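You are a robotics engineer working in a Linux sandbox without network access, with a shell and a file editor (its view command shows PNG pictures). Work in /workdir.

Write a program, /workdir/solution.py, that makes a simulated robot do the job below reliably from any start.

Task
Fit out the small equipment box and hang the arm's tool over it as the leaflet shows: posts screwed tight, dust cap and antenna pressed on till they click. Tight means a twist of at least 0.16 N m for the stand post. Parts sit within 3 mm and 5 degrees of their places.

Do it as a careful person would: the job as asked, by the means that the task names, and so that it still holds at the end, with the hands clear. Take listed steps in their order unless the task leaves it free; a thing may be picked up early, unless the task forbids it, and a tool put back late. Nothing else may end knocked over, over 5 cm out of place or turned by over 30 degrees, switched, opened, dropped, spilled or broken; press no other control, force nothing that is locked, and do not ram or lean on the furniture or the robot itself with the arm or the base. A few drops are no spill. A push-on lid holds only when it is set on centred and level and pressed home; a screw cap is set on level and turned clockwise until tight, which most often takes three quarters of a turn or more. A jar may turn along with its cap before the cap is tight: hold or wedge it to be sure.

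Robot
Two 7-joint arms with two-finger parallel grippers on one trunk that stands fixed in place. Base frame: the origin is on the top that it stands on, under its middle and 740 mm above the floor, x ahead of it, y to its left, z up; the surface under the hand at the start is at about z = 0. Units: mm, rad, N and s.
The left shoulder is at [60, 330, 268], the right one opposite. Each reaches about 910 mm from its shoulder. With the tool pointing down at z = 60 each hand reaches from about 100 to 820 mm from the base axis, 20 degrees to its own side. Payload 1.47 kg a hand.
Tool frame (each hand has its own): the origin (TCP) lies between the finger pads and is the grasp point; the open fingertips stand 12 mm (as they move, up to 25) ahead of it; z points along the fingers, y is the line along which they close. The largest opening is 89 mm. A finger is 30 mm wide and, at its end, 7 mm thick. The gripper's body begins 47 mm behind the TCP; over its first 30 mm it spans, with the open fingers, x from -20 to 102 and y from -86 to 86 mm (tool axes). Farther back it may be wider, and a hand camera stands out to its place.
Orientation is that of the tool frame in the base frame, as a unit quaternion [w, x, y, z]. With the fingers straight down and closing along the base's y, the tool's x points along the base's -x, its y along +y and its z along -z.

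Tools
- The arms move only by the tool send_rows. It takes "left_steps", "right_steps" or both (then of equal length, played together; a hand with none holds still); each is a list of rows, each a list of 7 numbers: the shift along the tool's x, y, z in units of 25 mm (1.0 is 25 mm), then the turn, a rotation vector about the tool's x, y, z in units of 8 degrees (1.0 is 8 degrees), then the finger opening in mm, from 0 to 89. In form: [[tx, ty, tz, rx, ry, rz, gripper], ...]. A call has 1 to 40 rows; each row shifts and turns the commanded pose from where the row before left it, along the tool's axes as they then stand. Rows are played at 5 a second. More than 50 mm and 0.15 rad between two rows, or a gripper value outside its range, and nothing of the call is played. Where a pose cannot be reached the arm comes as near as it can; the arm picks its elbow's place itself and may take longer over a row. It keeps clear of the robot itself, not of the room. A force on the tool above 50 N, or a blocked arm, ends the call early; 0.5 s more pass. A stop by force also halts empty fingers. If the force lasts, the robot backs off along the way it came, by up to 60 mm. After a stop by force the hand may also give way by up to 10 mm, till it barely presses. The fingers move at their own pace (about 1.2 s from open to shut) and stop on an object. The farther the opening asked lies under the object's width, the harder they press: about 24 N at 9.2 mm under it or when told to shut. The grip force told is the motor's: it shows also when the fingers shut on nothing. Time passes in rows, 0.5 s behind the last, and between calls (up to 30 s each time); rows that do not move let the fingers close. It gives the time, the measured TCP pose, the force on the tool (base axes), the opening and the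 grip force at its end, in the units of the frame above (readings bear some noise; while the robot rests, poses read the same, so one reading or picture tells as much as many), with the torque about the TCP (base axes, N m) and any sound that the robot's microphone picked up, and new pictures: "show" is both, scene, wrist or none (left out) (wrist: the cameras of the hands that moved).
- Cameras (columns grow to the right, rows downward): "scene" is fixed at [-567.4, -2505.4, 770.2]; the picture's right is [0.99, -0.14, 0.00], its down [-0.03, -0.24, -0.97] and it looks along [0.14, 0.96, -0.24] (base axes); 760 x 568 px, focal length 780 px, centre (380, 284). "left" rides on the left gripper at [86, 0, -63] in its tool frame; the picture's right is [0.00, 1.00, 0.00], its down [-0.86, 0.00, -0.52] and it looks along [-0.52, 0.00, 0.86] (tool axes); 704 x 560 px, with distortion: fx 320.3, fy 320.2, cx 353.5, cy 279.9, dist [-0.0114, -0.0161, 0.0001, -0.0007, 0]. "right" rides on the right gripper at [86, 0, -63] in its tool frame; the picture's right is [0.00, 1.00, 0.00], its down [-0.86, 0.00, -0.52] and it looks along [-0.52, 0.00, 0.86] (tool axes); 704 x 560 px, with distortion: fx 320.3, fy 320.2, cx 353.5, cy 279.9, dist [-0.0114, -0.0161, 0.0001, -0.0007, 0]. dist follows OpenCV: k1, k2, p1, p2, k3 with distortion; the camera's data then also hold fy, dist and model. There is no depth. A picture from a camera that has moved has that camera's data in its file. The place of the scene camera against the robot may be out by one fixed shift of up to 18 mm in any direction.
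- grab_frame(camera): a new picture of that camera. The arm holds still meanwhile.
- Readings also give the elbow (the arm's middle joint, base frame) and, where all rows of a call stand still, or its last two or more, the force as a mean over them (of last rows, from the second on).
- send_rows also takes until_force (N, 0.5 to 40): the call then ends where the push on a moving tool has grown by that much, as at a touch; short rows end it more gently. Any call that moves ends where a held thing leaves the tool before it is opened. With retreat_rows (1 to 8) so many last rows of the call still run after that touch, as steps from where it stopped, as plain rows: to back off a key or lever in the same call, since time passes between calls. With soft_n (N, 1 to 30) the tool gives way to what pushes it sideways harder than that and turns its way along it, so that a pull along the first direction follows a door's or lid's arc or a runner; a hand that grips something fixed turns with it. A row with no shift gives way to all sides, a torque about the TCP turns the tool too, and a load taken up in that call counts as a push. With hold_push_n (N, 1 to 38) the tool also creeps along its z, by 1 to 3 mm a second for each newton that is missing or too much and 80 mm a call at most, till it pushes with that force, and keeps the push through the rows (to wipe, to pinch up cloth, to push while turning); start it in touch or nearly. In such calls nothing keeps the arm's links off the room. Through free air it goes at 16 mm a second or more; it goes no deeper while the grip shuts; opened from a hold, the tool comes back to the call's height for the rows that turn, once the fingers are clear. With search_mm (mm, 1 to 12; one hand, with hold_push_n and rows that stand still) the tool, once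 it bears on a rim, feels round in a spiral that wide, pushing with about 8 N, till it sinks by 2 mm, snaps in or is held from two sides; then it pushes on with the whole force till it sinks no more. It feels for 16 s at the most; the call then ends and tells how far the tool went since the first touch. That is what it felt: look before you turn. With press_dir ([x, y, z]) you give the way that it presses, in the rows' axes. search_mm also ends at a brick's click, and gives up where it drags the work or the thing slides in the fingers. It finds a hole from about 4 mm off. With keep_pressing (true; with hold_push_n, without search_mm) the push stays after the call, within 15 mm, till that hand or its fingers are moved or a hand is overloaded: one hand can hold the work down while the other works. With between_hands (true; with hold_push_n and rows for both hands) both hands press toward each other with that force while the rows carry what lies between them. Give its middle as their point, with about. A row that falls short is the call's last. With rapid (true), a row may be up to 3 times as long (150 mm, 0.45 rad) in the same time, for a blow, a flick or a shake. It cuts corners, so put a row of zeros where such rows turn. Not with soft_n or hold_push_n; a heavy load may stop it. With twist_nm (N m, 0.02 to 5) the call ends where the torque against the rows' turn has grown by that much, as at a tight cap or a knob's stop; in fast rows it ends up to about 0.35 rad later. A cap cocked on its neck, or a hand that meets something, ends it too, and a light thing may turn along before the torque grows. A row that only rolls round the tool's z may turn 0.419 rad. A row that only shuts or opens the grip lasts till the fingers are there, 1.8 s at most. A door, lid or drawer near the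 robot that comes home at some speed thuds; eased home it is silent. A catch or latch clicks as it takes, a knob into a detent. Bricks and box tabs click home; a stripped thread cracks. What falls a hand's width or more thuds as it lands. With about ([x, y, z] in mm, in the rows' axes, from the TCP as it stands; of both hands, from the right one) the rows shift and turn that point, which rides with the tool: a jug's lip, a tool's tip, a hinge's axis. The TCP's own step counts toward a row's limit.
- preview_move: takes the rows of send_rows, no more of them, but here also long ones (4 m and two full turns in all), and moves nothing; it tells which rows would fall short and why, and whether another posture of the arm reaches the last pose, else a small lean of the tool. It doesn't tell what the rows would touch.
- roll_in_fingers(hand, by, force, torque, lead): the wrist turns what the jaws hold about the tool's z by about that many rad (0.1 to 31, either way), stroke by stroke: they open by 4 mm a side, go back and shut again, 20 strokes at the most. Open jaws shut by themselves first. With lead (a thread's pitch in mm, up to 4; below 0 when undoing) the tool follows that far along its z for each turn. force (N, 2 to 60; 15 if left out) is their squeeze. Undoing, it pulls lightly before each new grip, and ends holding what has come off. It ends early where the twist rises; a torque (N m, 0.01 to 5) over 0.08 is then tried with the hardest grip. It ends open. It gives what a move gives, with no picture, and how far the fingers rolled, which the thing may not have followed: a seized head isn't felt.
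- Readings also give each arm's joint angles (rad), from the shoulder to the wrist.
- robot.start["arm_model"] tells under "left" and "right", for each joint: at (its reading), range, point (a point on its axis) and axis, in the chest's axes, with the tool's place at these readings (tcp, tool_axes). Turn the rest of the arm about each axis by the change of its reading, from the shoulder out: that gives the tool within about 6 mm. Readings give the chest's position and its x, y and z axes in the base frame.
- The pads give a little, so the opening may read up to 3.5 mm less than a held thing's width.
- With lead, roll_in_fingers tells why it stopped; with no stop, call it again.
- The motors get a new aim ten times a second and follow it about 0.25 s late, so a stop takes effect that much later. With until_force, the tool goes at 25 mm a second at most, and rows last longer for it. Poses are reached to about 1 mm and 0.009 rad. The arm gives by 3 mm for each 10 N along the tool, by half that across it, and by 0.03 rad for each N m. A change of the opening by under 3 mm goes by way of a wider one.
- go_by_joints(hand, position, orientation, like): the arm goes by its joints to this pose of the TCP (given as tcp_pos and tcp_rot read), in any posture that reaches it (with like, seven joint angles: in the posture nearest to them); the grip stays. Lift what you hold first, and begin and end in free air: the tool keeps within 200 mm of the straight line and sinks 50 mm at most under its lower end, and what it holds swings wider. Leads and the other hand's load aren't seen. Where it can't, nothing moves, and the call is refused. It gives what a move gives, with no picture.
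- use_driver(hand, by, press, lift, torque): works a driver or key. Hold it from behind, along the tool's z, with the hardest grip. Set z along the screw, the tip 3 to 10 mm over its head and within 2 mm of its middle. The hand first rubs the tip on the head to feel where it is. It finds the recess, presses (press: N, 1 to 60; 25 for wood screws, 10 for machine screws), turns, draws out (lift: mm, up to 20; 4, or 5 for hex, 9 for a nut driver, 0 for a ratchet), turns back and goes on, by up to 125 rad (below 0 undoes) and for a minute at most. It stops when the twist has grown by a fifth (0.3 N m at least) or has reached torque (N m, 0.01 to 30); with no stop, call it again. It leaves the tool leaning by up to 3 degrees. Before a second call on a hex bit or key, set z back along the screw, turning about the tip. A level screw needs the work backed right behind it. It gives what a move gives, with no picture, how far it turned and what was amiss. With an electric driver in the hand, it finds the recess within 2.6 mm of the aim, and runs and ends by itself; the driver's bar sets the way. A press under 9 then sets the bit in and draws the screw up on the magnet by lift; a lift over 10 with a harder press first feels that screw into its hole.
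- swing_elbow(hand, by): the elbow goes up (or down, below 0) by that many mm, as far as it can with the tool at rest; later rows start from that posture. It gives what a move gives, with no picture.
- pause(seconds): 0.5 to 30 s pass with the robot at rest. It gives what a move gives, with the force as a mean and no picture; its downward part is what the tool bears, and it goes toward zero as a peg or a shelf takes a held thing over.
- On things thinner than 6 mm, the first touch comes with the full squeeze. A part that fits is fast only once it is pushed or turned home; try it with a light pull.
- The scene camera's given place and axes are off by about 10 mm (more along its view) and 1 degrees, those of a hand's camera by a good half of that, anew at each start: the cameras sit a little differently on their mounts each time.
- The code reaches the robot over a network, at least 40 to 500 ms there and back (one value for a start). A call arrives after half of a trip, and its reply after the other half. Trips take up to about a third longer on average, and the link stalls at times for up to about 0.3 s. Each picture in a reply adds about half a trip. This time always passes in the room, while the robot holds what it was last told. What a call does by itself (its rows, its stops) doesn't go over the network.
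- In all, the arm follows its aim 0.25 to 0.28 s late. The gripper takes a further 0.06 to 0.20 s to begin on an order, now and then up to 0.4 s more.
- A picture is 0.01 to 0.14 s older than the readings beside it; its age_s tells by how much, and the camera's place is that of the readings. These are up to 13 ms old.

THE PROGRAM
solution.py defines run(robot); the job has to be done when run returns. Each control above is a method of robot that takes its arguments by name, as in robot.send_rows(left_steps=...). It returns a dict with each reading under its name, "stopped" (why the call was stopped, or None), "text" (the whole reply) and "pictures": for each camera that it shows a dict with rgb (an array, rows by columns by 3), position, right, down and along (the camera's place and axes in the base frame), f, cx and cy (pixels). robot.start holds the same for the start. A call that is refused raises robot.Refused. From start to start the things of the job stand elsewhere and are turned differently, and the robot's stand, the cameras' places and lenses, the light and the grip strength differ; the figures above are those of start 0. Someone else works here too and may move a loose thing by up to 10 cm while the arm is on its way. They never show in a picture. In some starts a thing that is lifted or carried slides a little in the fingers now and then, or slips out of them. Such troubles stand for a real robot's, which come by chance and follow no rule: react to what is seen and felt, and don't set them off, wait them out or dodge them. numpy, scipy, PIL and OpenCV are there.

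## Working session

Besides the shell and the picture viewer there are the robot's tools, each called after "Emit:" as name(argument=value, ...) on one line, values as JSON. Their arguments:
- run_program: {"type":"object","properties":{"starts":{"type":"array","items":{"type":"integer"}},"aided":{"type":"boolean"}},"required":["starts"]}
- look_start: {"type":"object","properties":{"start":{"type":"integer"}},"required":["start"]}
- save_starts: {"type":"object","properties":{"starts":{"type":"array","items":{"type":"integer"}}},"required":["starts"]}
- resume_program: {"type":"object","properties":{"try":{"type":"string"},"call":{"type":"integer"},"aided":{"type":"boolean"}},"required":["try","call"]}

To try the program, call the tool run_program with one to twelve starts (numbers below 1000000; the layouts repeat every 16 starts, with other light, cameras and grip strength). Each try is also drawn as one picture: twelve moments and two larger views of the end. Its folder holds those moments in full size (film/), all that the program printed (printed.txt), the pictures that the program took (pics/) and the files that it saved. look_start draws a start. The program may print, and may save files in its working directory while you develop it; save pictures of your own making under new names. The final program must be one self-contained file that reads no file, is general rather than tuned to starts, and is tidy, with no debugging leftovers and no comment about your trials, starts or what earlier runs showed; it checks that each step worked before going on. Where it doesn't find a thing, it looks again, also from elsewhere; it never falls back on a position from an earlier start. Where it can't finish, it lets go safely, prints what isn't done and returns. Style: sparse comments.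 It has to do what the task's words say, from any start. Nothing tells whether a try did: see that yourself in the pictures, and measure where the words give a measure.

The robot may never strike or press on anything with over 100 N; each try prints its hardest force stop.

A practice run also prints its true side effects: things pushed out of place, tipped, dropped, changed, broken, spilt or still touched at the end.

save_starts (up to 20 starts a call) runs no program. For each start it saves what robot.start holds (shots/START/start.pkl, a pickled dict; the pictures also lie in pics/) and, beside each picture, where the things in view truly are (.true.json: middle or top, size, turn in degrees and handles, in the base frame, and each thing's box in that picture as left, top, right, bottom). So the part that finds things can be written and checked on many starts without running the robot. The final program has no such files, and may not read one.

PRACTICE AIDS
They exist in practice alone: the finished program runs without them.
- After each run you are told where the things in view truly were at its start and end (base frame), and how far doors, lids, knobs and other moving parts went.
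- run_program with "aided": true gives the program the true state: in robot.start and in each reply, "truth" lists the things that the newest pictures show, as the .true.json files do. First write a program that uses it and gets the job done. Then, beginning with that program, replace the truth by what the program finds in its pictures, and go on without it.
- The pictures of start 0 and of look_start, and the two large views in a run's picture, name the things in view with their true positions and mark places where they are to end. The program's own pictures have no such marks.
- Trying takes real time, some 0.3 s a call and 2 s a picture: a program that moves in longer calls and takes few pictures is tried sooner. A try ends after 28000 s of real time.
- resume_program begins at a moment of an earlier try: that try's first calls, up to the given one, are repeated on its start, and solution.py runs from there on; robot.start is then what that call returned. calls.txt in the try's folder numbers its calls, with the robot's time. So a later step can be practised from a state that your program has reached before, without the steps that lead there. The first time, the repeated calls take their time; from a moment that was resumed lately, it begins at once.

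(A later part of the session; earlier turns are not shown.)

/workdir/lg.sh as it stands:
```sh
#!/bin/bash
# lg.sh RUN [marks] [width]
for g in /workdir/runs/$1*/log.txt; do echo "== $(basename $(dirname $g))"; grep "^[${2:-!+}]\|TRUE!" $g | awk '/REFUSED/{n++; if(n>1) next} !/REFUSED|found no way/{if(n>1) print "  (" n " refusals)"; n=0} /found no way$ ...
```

Emit:
run_program(starts=[65,66,68,72,71,77,45,42,37,74,75,79], aided=true)

```text
start 65: the program ran to its end; ended at 1429 s after 506 calls; force stops 0; side effects: none; picture: runs/032_start65/film.png
truly, at the start (base frame, mm): small round nest middle [148.0, -176.0, 27.0], turned 56.0 degrees; small oblong nest middle [363.0, -519.0, 27.0], turned 55.0 degrees; red lock pin middle [195.0, -249.0, 8.0], turned 88.0 degrees; red lock pin middle [494.0, -355.0, 8.0], turned 18.0 degrees; tool bridge middle [345.0, 152.0, 6.0], turned -2.0 degrees; gripper tool middle [73.0, 141.0, 65.0], turned -110.0 degrees; yellow dust cap middle [203.0, 232.0, 10.0], turned -68.0 degrees; stub antenna middle [290.0, -369.0, 77.0], turned -101.0 degrees; stand post middle [347.0, -339.0, 88.0], turned -101.0 degrees; stand post middle [332.0, -418.0, 88.0], turned -101.0 degrees; peg block middle [290.0, -369.0, 19.0], turned -101.0 degrees; small equipment box middle [360.0, -90.0, 50.0], turned -90.0 degrees; transit cradle middle [340.0, 270.0, 53.0], turned -90.0 degrees; tool stand leaflet middle [609.0, -52.0, 133.0], turned -97.0 degrees
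truly, at the end (base frame, mm): small round nest middle [310.0, 8.0, 97.0], turned 157.0 degrees; small oblong nest middle [310.0, -178.0, 97.0], turned -90.0 degrees; red lock pin middle [395.0, -46.0, 195.0], turned 86.0 degrees; red lock pin middle [395.0, -136.0, 195.0], turned 179.0 degrees; tool bridge middle [396.0, -90.0, 181.0], turned 90.0 degrees; gripper tool middle [395.0, -91.0, 158.0], turned -90.0 degrees; yellow dust cap middle [302.0, -82.0, 98.0], turned -8.0 degrees; stub antenna middle [430.0, -223.0, 127.0], turned -45.0 degrees; stand post middle [396.0, -175.0, 132.0], turned -33.0 degrees; stand post middle [396.0, -5.0, 132.0], turned -40.0 degrees; peg block middle [290.0, -369.0, 19.0], turned -101.0 degrees; transit cradle middle [340.0, 270.0, 53.0], turned -90.0 degrees
The box is fitted out and the tool hangs over it.

start 66: the program ran to its end; ended at 770 s after 356 calls; force stops 0; side effects: none; picture: runs/032_start66/film.png
truly, at the start (base frame, mm): small round nest middle [506.0, 354.0, 27.0], turned -13.0 degrees; small oblong nest middle [209.0, 37.0, 27.0], turned -53.0 degrees; red lock pin middle [270.0, -239.0, 8.0], turned -159.0 degrees; red lock pin middle [385.0, -338.0, 8.0], turned -32.0 degrees; tool bridge middle [404.0, 268.0, 6.0], turned -4.0 degrees; gripper tool middle [95.0, 214.0, 65.0], turned -41.0 degrees; yellow dust cap middle [131.0, 100.0, 10.0], turned 44.0 degrees; stub antenna middle [431.0, -210.0, 77.0], turned -89.0 degrees; stand post middle [480.0, -169.0, 88.0], turned -89.0 degrees; stand post middle [481.0, -249.0, 88.0], turned -89.0 degrees; small equipment box middle [360.0, 60.0, 50.0], turned -90.0 degrees; peg block middle [431.0, -210.0, 19.0],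 turned -89.0 degrees; transit cradle middle [340.0, 420.0, 53.0], turned -90.0 degrees; tool stand leaflet middle [638.0, 44.0, 133.0], turned -90.0 degrees
truly, at the end (base frame, mm): small round nest middle [310.0, 157.0, 97.0], turned -45.0 degrees; small oblong nest middle [310.0, -28.0, 97.0], turned -90.0 degrees; red lock pin middle [396.0, 106.0, 195.0], turned -28.0 degrees; red lock pin middle [395.0, 16.0, 195.0], turned -171.0 degrees; tool bridge middle [395.0, 61.0, 181.0], turned -90.0 degrees; gripper tool middle [396.0, 61.0, 158.0], turned 90.0 degrees; yellow dust cap middle [302.0, 68.0, 98.0], turned 73.0 degrees; stub antenna middle [430.0, -73.0, 127.0], turned -30.0 degrees; stand post middle [396.0, -25.0, 132.0], turned -49.0 degrees; stand post middle [396.0, 145.0, 132.0], turned -34.0 degrees; transit cradle middle [340.0, 420.0, 53.0], turned -90.0 degrees
The box is fitted out and the tool hangs over it.

start 68: the program ran to its end; ended at 706 s after 328 calls; force stops 0; side effects: none; picture: runs/032_start68/film.png
truly, at the start (base frame, mm): small round nest middle [210.0, 74.0, 27.0], turned 19.0 degrees; small oblong nest middle [168.0, -191.0, 27.0], turned 93.0 degrees; red lock pin middle [220.0, -121.0, 8.0], turned -107.0 degrees; tool bridge middle [399.0, 345.0, 6.0], turned 1.0 degrees; gripper tool middle [89.0, 465.0, 65.0], turned 6.0 degrees; yellow dust cap middle [169.0, 167.0, 10.0], turned 120.0 degrees; stub antenna middle [377.0, -214.0, 77.0], turned -113.0 degrees; stand post middle [438.0, -196.0, 88.0], turned -113.0 degrees; stand post middle [408.0, -270.0, 88.0], turned -113.0 degrees; peg block middle [377.0, -214.0, 19.0], turned -113.0 degrees; small equipment box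 middle [360.0, 110.0, 50.0], turned -90.0 degrees; tool stand leaflet middle [629.0, 92.0, 133.0], turned -91.0 degrees; transit cradle middle [340.0, 470.0, 53.0], turned -90.0 degrees
truly, at the end (base frame, mm): small round nest middle [310.0, 208.0, 97.0], turned 80.0 degrees; small oblong nest middle [310.0, 21.0, 97.0], turned -90.0 degrees; red lock pin middle [397.0, 64.0, 195.0], turned -178.0 degrees; red lock pin middle [396.0, 154.0, 195.0], turned -37.0 degrees; tool bridge middle [396.0, 109.0, 181.0], turned -90.0 degrees; gripper tool middle [397.0, 109.0, 158.0], turned -90.0 degrees; yellow dust cap middle [302.0, 118.0, 98.0], turned 165.0 degrees; stub antenna middle [430.0, -23.0, 127.0], turned -59.0 degrees; stand post middle [396.0, 25.0, 132.0], turned -79.0 degrees; stand post middle [396.0, 195.0, 132.0], turned -50.0 degrees; transit cradle middle [340.0, 470.0, 53.0], turned -90.0 degrees
The box is fitted out and the tool hangs over it.

start 72: the program ran to its end; ended at 863 s after 390 calls; force stops 0; side effects: none; picture: runs/032_start72/film.png
truly, at the start (base frame, mm): small round nest middle [173.0, -138.0, 27.0], turned 132.0 degrees; small oblong nest middle [190.0, -371.0, 27.0], turned 60.0 degrees; red lock pin middle [35.0, -111.0, 8.0], turned -66.0 degrees; red lock pin middle [491.0, -209.0, 8.0], turned 121.0 degrees; tool bridge middle [348.0, 251.0, 6.0], turned -2.0 degrees; gripper tool middle [217.0, 420.0, 65.0], turned -101.0 degrees; yellow dust cap middle [132.0, 100.0, 10.0], turned -84.0 degrees; stub antenna middle [361.0, -235.0, 77.0], turned -80.0 degrees; stand post middle [404.0, -187.0, 88.0], turned -80.0 degrees; stand post middle [417.0, -266.0, 88.0], turned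 -80.0 degrees; tool stand leaflet middle [613.0, 105.0, 133.0], turned -95.0 degrees; small equipment box middle [360.0, 10.0, 50.0], turned -90.0 degrees; transit cradle middle [340.0, 370.0, 53.0], turned -90.0 degrees; peg block middle [361.0, -235.0, 19.0], turned -80.0 degrees
truly, at the end (base frame, mm): small round nest middle [310.0, 108.0, 97.0], turned 72.0 degrees; small oblong nest middle [310.0, -78.0, 97.0], turned -90.0 degrees; red lock pin middle [395.0, -35.0, 195.0], turned 165.0 degrees; red lock pin middle [395.0, 54.0, 195.0], turned -17.0 degrees; tool bridge middle [396.0, 9.0, 181.0], turned -90.0 degrees; gripper tool middle [395.0, 9.0, 158.0], turned 90.0 degrees; yellow dust cap middle [302.0, 18.0, 98.0], turned -55.0 degrees; stub antenna middle [430.0, -123.0, 127.0], turned -120.0 degrees; stand post middle [396.0, -75.0, 132.0], turned -64.0 degrees; stand post middle [396.0, 95.0, 132.0], turned -40.0 degrees; transit cradle middle [340.0, 370.0, 53.0], turned -90.0 degrees
The box is fitted out and the tool hangs over it.

start 71: the program ran to its end; ended at 507 s after 178 calls; force stops 0; side effects: none; picture: runs/032_start71/film.png
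truly, at the start (base frame, mm): small round nest middle [202.0, 131.0, 27.0], turned -56.0 degrees; small oblong nest middle [204.0, -211.0, 27.0], turned 41.0 degrees; red lock pin middle [412.0, -369.0, 8.0], turned -138.0 degrees; red lock pin middle [161.0, -25.0, 8.0], turned -14.0 degrees; tool bridge middle [391.0, 253.0, 6.0], turned 1.0 degrees; gripper tool middle [204.0, 426.0, 65.0], turned -106.0 degrees; yellow dust cap middle [102.0, 229.0, 10.0], turned 122.0 degrees; stub antenna middle [392.0, -246.0, 77.0], turned -96.0 degrees; stand post middle [446.0, -212.0, 88.0], turned -96.0 degrees; stand post middle [437.0, -291.0, 88.0], turned -96.0 degrees; transit cradle middle [340.0, 370.0, 53.0], turned -90.0 degrees; small equipment box middle [360.0, 10.0, 50.0], turned -90.0 degrees; peg block middle [392.0, -246.0, 19.0], turned -96.0 degrees; tool stand leaflet middle [604.0, -43.0, 133.0], turned -84.0 degrees
truly, at the end (base frame, mm): small round nest middle [309.0, 108.0, 97.0], turned -11.0 degrees; small oblong nest middle [301.0, -184.0, 27.0], turned 68.0 degrees; red lock pin middle [412.0, -369.0, 8.0], turned -138.0 degrees; red lock pin middle [161.0, -25.0, 8.0], turned -14.0 degrees; tool bridge middle [391.0, 253.0, 6.0], turned 1.0 degrees; yellow dust cap middle [102.0, 229.0, 10.0], turned 122.0 degrees; stub antenna middle [392.0, -246.0, 77.0], turned -96.0 degrees; stand post middle [396.0, -75.0, 132.0], turned -84.0 degrees; stand post middle [396.0, 95.0, 132.0], turned -50.0 degrees; transit cradle middle [340.0, 370.0, 53.0], turned -90.0 degrees
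Stopped: the oblong nest could not be fitted.
Not fitted: oblong nest, antenna, cap, bridge, tool, pin, pin.

start 77: the program ran to its end; ended at 823 s after 380 calls; force stops 0; side effects: none; picture: runs/032_start77/film.png
truly, at the start (base frame, mm): small round nest middle [554.0, 251.0, 27.0], turned -52.0 degrees; small oblong nest middle [74.0, 80.0, 27.0], turned 97.0 degrees; red lock pin middle [292.0, 211.0, 8.0], turned -90.0 degrees; red lock pin middle [372.0, -139.0, 8.0], turned 37.0 degrees; tool bridge middle [266.0, 310.0, 6.0], turned -144.0 degrees; gripper tool middle [477.0, 445.0, 65.0], turned -134.0 degrees; yellow dust cap middle [532.0, 338.0, 10.0], turned -169.0 degrees; stub antenna middle [177.0, -50.0, 77.0], turned -146.0 degrees; stand post middle [238.0, -69.0, 88.0], turned -146.0 degrees; stand post middle [172.0, -114.0, 88.0], turned -146.0 degrees; tool stand leaflet middle [608.0, -1.0, 133.0], turned -138.0 degrees; small equipment box middle [403.0, 106.0, 50.0], turned -135.0 degrees; transit cradle middle [643.0, 375.0, 53.0], turned -135.0 degrees; peg block middle [177.0, -50.0, 19.0], turned -146.0 degrees
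truly, at the end (base frame, mm): small round nest middle [437.0, 211.0, 97.0], turned 83.0 degrees; small oblong nest middle [305.0, 79.0, 97.0], turned 45.0 degrees; red lock pin middle [460.0, 112.0, 195.0], turned -24.0 degrees; red lock pin middle [396.0, 48.0, 195.0], turned 113.0 degrees; tool bridge middle [428.0, 81.0, 181.0], turned -135.0 degrees; gripper tool middle [429.0, 80.0, 158.0], turned -135.0 degrees; yellow dust cap middle [368.0, 153.0, 98.0], turned -167.0 degrees; stub antenna middle [358.0, -37.0, 127.0], turned -135.0 degrees; stand post middle [368.0, 21.0, 132.0], turned -109.0 degrees; stand post middle [489.0, 141.0, 132.0], turned -115.0 degrees
The box is fitted out and the tool hangs over it.

start 45: the program ran to its end; ended at 1046 s after 411 calls; force stops 0; side effects: none; picture: runs/032_start45/film.png
truly, at the start (base frame, mm): small round nest middle [554.0, 251.0, 27.0], turned -52.0 degrees; small oblong nest middle [74.0, 80.0, 27.0], turned 97.0 degrees; red lock pin middle [292.0, 211.0, 8.0], turned -90.0 degrees; red lock pin middle [372.0, -139.0, 8.0], turned 37.0 degrees; tool bridge middle [266.0, 310.0, 6.0], turned -144.0 degrees; gripper tool middle [476.0, 445.0, 65.0], turned -134.0 degrees; yellow dust cap middle [531.0, 338.0, 10.0], turned -169.0 degrees; stub antenna middle [177.0, -50.0, 77.0], turned -146.0 degrees; stand post middle [238.0, -69.0, 88.0], turned -146.0 degrees; stand post middle [172.0, -114.0, 88.0], turned -146.0 degrees; small equipment box middle [403.0, 106.0, 50.0], turned -135.0 degrees; tool stand leaflet middle [608.0, -1.0, 133.0], turned -138.0 degrees; transit cradle middle [643.0, 375.0, 53.0], turned -135.0 degrees; peg block middle [177.0,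 -50.0, 19.0], turned -146.0 degrees
truly, at the end (base frame, mm): small round nest middle [437.0, 211.0, 97.0], turned 86.0 degrees; small oblong nest middle [305.0, 79.0, 97.0], turned 45.0 degrees; red lock pin middle [292.0, 211.0, 8.0], turned -90.0 degrees; red lock pin middle [372.0, -139.0, 8.0], turned 37.0 degrees; tool bridge middle [429.0, 81.0, 181.0], turned -135.0 degrees; gripper tool middle [598.0, 207.0, 39.0], turned 180.0 degrees; yellow dust cap middle [368.0, 153.0, 98.0], turned -168.0 degrees; stub antenna middle [359.0, -37.0, 127.0], turned -135.0 degrees; stand post middle [368.0, 21.0, 132.0], turned -109.0 degrees; stand post middle [489.0, 141.0, 132.0], turned -115.0 degrees
Stopped: the tool could not be fitted.
Not fitted: tool, pin, pin.

start 42: the program ran to its end; ended at 904 s after 436 calls; force stops 0; side effects: none; picture: runs/032_start42/film.png
truly, at the start (base frame, mm): small round nest middle [151.0, 29.0, 27.0], turned 139.0 degrees; small oblong nest middle [188.0, -257.0, 27.0], turned 32.0 degrees; red lock pin middle [444.0, -365.0, 8.0], turned -171.0 degrees; red lock pin middle [496.0, -42.0, 8.0], turned -39.0 degrees; tool bridge middle [376.0, 210.0, 6.0], turned 1.0 degrees; gripper tool middle [208.0, 259.0, 65.0], turned 74.0 degrees; yellow dust cap middle [499.0, 408.0, 10.0], turned 110.0 degrees; stub antenna middle [376.0, -241.0, 77.0], turned -83.0 degrees; stand post middle [421.0, -196.0, 88.0], turned -83.0 degrees; stand post middle [431.0, -275.0, 88.0], turned -83.0 degrees; transit cradle middle [340.0, 370.0, 53.0], turned -90.0 degrees; small equipment box middle [360.0, 10.0, 50.0], turned -90.0 degrees; peg block middle [376.0, -241.0, 19.0], turned -83.0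 degrees; tool stand leaflet middle [634.0, 10.0, 133.0], turned -90.0 degrees
truly, at the end (base frame, mm): small round nest middle [310.0, 108.0, 97.0], turned 122.0 degrees; small oblong nest middle [310.0, -78.0, 97.0], turned -90.0 degrees; red lock pin middle [397.0, 54.0, 195.0], turned -17.0 degrees; red lock pin middle [397.0, -36.0, 195.0], turned 171.0 degrees; tool bridge middle [397.0, 9.0, 181.0], turned -90.0 degrees; gripper tool middle [397.0, 9.0, 158.0], turned -90.0 degrees; yellow dust cap middle [302.0, 18.0, 98.0], turned 51.0 degrees; stub antenna middle [430.0, -123.0, 127.0], turned -120.0 degrees; stand post middle [396.0, -75.0, 132.0], turned -64.0 degrees; stand post middle [396.0, 95.0, 132.0], turned -40.0 degrees; transit cradle middle [340.0, 370.0, 53.0], turned -90.0 degrees
The box is fitted out and the tool hangs over it.

start 37: the program ran to its end; ended at 768 s after 391 calls; force stops 0; side effects: none; picture: runs/032_start37/film.png
truly, at the start (base frame, mm): small round nest middle [161.0, 97.0, 27.0], turned 148.0 degrees; small oblong nest middle [156.0, -51.0, 27.0], turned 33.0 degrees; red lock pin middle [216.0, -171.0, 8.0], turned -177.0 degrees; red lock pin middle [122.0, -164.0, 8.0], turned 25.0 degrees; tool bridge middle [312.0, 313.0, 6.0], turned -1.0 degrees; gripper tool middle [197.0, 481.0, 65.0], turned 132.0 degrees; yellow dust cap middle [211.0, 190.0, 10.0], turned -92.0 degrees; stub antenna middle [340.0, -185.0, 77.0], turned -60.0 degrees; stand post middle [364.0, -125.0, 88.0], turned -60.0 degrees; stand post middle [404.0, -195.0, 88.0], turned -60.0 degrees; small equipment box middle [360.0, 110.0, 50.0], turned -90.0 degrees; peg block middle [340.0, -185.0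, 19.0], turned -60.0 degrees; tool stand leaflet middle [613.0, 61.0, 133.0], turned -90.0 degrees; transit cradle middle [340.0, 470.0, 53.0], turned -90.0 degrees
truly, at the end (base frame, mm): small round nest middle [310.0, 208.0, 97.0], turned 134.0 degrees; small oblong nest middle [309.0, 21.0, 97.0], turned -90.0 degrees; red lock pin middle [397.0, 154.0, 195.0], turned -22.0 degrees; red lock pin middle [397.0, 64.0, 195.0], turned -174.0 degrees; tool bridge middle [396.0, 109.0, 181.0], turned -90.0 degrees; gripper tool middle [396.0, 109.0, 158.0], turned 90.0 degrees; yellow dust cap middle [302.0, 118.0, 98.0], turned 28.0 degrees; stub antenna middle [430.0, -23.0, 127.0], turned -45.0 degrees; stand post middle [396.0, 195.0, 132.0], turned 1.0 degrees; stand post middle [396.0, 25.0, 132.0], turned -19.0 degrees; transit cradle middle [340.0, 470.0, 53.0], turned -90.0 degrees
The box is fitted out and the tool hangs over it.

start 74: the program ran to its end; ended at 979 s after 417 calls; force stops 0; side effects: none; picture: runs/032_start74/film.png
truly, at the start (base frame, mm): small round nest middle [151.0, 29.0, 27.0], turned 139.0 degrees; small oblong nest middle [188.0, -257.0, 27.0], turned 32.0 degrees; red lock pin middle [444.0, -365.0, 8.0], turned -171.0 degrees; red lock pin middle [496.0, -42.0, 8.0], turned -39.0 degrees; tool bridge middle [376.0, 210.0, 6.0], turned 1.0 degrees; gripper tool middle [208.0, 259.0, 65.0], turned 74.0 degrees; yellow dust cap middle [499.0, 408.0, 10.0], turned 110.0 degrees; stub antenna middle [376.0, -241.0, 77.0], turned -83.0 degrees; stand post middle [421.0, -196.0, 88.0], turned -83.0 degrees; stand post middle [431.0, -275.0, 88.0], turned -83.0 degrees; peg block middle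 [376.0, -241.0, 19.0], turned -83.0 degrees; small equipment box middle [360.0, 10.0, 50.0], turned -90.0 degrees; tool stand leaflet middle [634.0, 10.0, 133.0], turned -90.0 degrees; transit cradle middle [340.0, 370.0, 53.0], turned -90.0 degrees
truly, at the end (base frame, mm): small round nest middle [310.0, 108.0, 97.0], turned 123.0 degrees; small oblong nest middle [310.0, -78.0, 97.0], turned -90.0 degrees; red lock pin middle [395.0, 54.0, 195.0], turned -49.0 degrees; red lock pin middle [396.0, -36.0, 195.0], turned 178.0 degrees; tool bridge middle [396.0, 9.0, 181.0], turned -90.0 degrees; gripper tool middle [396.0, 9.0, 158.0], turned -89.0 degrees; yellow dust cap middle [302.0, 18.0, 98.0], turned 22.0 degrees; stub antenna middle [430.0, -123.0, 127.0], turned -120.0 degrees; stand post middle [396.0, -75.0, 132.0], turned -64.0 degrees; stand post middle [396.0, 95.0, 132.0], turned -40.0 degrees; transit cradle middle [340.0, 370.0, 53.0], turned -90.0 degrees
The box is fitted out and the tool hangs over it.

start 75: the program ran to its end; ended at 817 s after 353 calls; force stops 0; side effects: none; picture: runs/032_start75/film.png
truly, at the start (base frame, mm): small round nest middle [126.0, 18.0, 27.0], turned -109.0 degrees; small oblong nest middle [44.0, -197.0, 27.0], turned -107.0 degrees; red lock pin middle [139.0, -68.0, 8.0], turned 78.0 degrees; red lock pin middle [135.0, -116.0, 8.0], turned -69.0 degrees; tool bridge middle [397.0, 273.0, 6.0], turned 90.0 degrees; gripper tool middle [185.0, 329.0, 65.0], turned -90.0 degrees; yellow dust cap middle [124.0, 151.0, 10.0], turned -134.0 degrees; stub antenna middle [298.0, -287.0, 77.0], turned -87.0 degrees; stand post middle [346.0, -244.0, 88.0], turned -87.0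 degrees; stand post middle [350.0, -324.0, 88.0], turned -87.0 degrees; transit cradle middle [290.0, 320.0, 53.0], turned -90.0 degrees; tool stand leaflet middle [547.0, -97.0, 133.0], turned -94.0 degrees; small equipment box middle [310.0, -40.0, 50.0], turned -90.0 degrees; peg block middle [298.0, -287.0, 19.0], turned -87.0 degrees
truly, at the end (base frame, mm): small round nest middle [260.0, 59.0, 97.0], turned -94.0 degrees; small oblong nest middle [260.0, -128.0, 97.0], turned -90.0 degrees; red lock pin middle [345.0, -84.0, 195.0], turned -168.0 degrees; red lock pin middle [345.0, 6.0, 195.0], turned -36.0 degrees; tool bridge middle [346.0, -39.0, 181.0], turned -90.0 degrees; gripper tool middle [345.0, -39.0, 158.0], turned 90.0 degrees; yellow dust cap middle [252.0, -32.0, 98.0], turned 16.0 degrees; stub antenna middle [380.0, -173.0, 127.0], turned -75.0 degrees; stand post middle [346.0, 45.0, 132.0], turned -69.0 degrees; stand post middle [346.0, -125.0, 132.0], turned -34.0 degrees; transit cradle middle [290.0, 320.0, 53.0], turned -90.0 degrees
The box is fitted out and the tool hangs over it.

start 79: the program ran to its end; ended at 830 s after 352 calls; force stops 0; side effects: none; picture: runs/032_start79/film.png
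truly, at the start (base frame, mm): small round nest middle [439.0, 417.0, 27.0], turned 5.0 degrees; small oblong nest middle [211.0, 43.0, 27.0], turned -123.0 degrees; red lock pin middle [502.0, 101.0, 8.0], turned 1.0 degrees; red lock pin middle [227.0, -74.0, 8.0], turned -122.0 degrees; tool bridge middle [329.0, 283.0, 6.0], turned -8.0 degrees; gripper tool middle [252.0, 467.0, 65.0], turned -87.0 degrees; yellow dust cap middle [130.0, 90.0, 10.0], turned 137.0 degrees; stub antenna middle [249.0, -214.0, 77.0], turned -66.0 degrees; stand post middle [278.0, -157.0, 88.0], turned -66.0 degrees; stand post middle [311.0, -230.0, 88.0], turned -66.0 degrees; tool stand leaflet middle [634.0, 60.0, 133.0], turned -90.0 degrees; transit cradle middle [340.0, 420.0, 53.0], turned -90.0 degrees; small equipment box middle [360.0, 60.0, 50.0], turned -90.0 degrees
truly, at the end (base frame, mm): small round nest middle [310.0, 158.0, 97.0], turned -56.0 degrees; small oblong nest middle [310.0, -28.0, 97.0], turned -90.0 degrees; red lock pin middle [397.0, 14.0, 195.0], turned -144.0 degrees; red lock pin middle [396.0, 104.0, 195.0], turned -21.0 degrees; tool bridge middle [396.0, 59.0, 181.0], turned -90.0 degrees; gripper tool middle [397.0, 59.0, 158.0], turned -90.0 degrees; yellow dust cap middle [302.0, 68.0, 98.0], turned 166.0 degrees; stub antenna middle [430.0, -73.0, 127.0], turned -90.0 degrees; stand post middle [396.0, -25.0, 132.0], turned -41.0 degrees; stand post middle [396.0, 145.0, 132.0], turned -20.0 degrees; transit cradle middle [340.0, 420.0, 53.0], turned -90.0 degrees
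The box is fitted out and the tool hangs over it.
```

```bash
cd /workdir && ls && wc -l src/* && ./lg.sh 032_start71 '!+' 200 60
```

```text
dev
lg.sh
mk.sh
pics
runs
shots
solution.py
src
start0
   223 src/10_geom.py
    96 src/20_models.py
   126 src/30_robot.py
   287 src/40_vision.py
   131 src/45_find.py
   392 src/50_plan.py
   191 src/60_hand.py
   278 src/70_scout.py
   333 src/80_job.py
  2057 total
== 032_start71
+ carry post (436.8 -291.5 26) y-96 l0 right tilt 0 w26 cost 0.0+0.2+0.2   #53 cpu 41
+ carry post (445.2 -211.9 26) y-96 l0 right tilt 0 w26 cost 0.0+0.1+0.1   #77 cpu 45
+ carry round nest (200.7 130.3 0) y0 l0 right tilt 0 w50 cost 0.0+0.1+0.0   #103 cpu 49
+ carry oblong nest (203.8 -211 0) y42 l0 right tilt 15 w77 cost 3.5+5.6+1.4  flip #125 cpu 54
! #141 go_b r t390 (293.2 -196.6 212.4) F(0.1 0.1 -0.3) w4.3  heard: thud stopped (right hand): the held thing left the tool; the commanded pose is now the measured one
! TROUBLE Trouble the oblong nest slipped out of the fingers
! locate oblong nest [0.03, 0.66] (292.7 -198.8 0) y71 l0  true(0.3 -0.2 0) y71 6s
+ SHOVE oblong nest left (268.6 -257 39.3) y-113 l180 by (11.5 27.7 0)
! locate oblong nest [0.34, 0.02, 0.66] (300.4 -184.3 0) y68 l0  true(0.6 0.3 0) y68 7s
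+ SHOVE oblong nest None
! TROUBLE Hopeless the oblong nest could not be fitted
+ OPEN ['oblong nest', 'antenna', 'cap', 'bridge', 'tool', 'pin', 'pin']
+ END sim 507s real 1025s cpu 112s calls 178 pics 43
```

```bash
cd /workdir && ./lg.sh 032_start45 '!+' 200 60
```

```text
== 032_start45
+ carry post (171.6 -114.2 26) y-146 l0 left tilt 0 w26 cost 0.0+0.1+0.0   #53 cpu 43
+ carry post (237.8 -69.5 26) y-146 l0 left tilt 0 w26 cost 0.0+0.1+0.0   #88 cpu 50
! 026l inhand2 0.67 (was 0.45) (0.1 0.2 -2)/-0.3 TRUE!(-0.1 0.5 -2.3)
+ carry round nest (553.6 250.5 0) y0 l0 left tilt 0 w50 cost 0.0+0.2+0.2   #116 cpu 55
! 033l inhand2 0.49 (was 0.04) (0.7 0.2 15.1)/0.0 true(-0.3 -0.2 -0.2)
! TROUBLE Changed the round nest or its seat has shifted
+ carry oblong nest (74.3 79.5 0) y97 l0 left tilt 0 w45 cost 1.0+7.0+1.5 VIA (360 -300 0) y0 l0  #149 cpu 72
! 039l refit oblong nest 0.77 by (-20.6 58.3 0)/(0 0 1.6) true(0.2 -0.8 0) y99
! TROUBLE Changed the oblong nest lies differently
+ carry oblong nest (53.8 137.8 0) y99 l0 left tilt 15 w45 cost 1.5+4.7+0.6 VIA (360 -300 0) y90 l0  #152 cpu 84
+ carry oblong nest (359.7 -299.8 0) y90 l0 right tilt 0 w77 cost 2.0+1.7+0.1   #177 cpu 87
+ carry antenna (176.5 -50.1 26) y-146 l0 left tilt 0 w10 cost 0.0+0.1+0.0   #204 cpu 90
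+ carry cap (531.1 337.6 0) y0 l0 left tilt 0 w25 cost 0.0+0.1+1.0   #237 cpu 100
! 060l inhand2 0.52 (was 0.25) (-0.6 0.2 -0.3)/4.7 true(0 -0.4 0.1)
+ carry bridge (265.5 309.4 0) y36 l0 right tilt 0 w56 cost 3.0+2.7+0.6   #265 cpu 107
+ carry tool (476.2 444.6 0) y46 l0 left tilt 0 w43 cost 0.0+0.1+0.2   #290 cpu 112
! #302 go_b l t704 (428.7 80.1 361.3) F(-0.3 0.9 0.4) w0.2  heard: thud stopped (left hand): the held thing left the tool; the commanded pose is now the measured one
! TROUBLE Trouble the tool slipped out of the fingers
! locate tool [0.25, 0.2, 0.16, 0.07, 0.11, 0.05, 0.46] (680.8 279.9 149.5) y146 l108 box TRUE!(-116.7 -124.7 -90.2) y180 tilt67 92s
! locate tool [0.0, 0.36, 0.36, 0.28, 0.29, 0.1, 0.21, 0.18] (428.3 76.5 100.9) y-135 l3 bridge TRUE!(171.5 132.9 -127) y180 tilt67 83s
+ carry tool (428.3 76.5 100.9) y-135 l3 left tilt 0 w43 cost 0.0+0.3+0.2   #323 cpu 289
! 082l refit tool 0.10 by (0 0 0) TRUE!(171.5 132.9 -127) y180 tilt67
! TROUBLE Trouble the tool is not where it was
! locate tool [0.08, 0.12, 0.16, -0.02, 0.38, 0.13, 0.05, 0.06] (228.3 -29.3 156.4) y124 l180 peg block TRUE!(369.7 236.3 -52.2) y180 tilt67 78s
! locate tool [0.05, 0.07, 0.19, 0.09, 0.16, 0.08, 0.04, 0.17] LOST   67s
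! locate tool [0.12, 0.3, 0.23, 0.15] LOST   40s
! locate tool [0.04, 0.24, 0.16, 0.13, 0.38, 0.07, 0.1] (906.5 206.3 89.2) y42 l122  TRUE!(-344.7 42.3 -15.4) y180 tilt67 63s
+ SHOVE tool None
! TROUBLE Hopeless the tool could not be fitted
+ OPEN ['tool', 'pin', 'pin']
+ END sim 1046s real 2185s cpu 559s calls 411 pics 111
```

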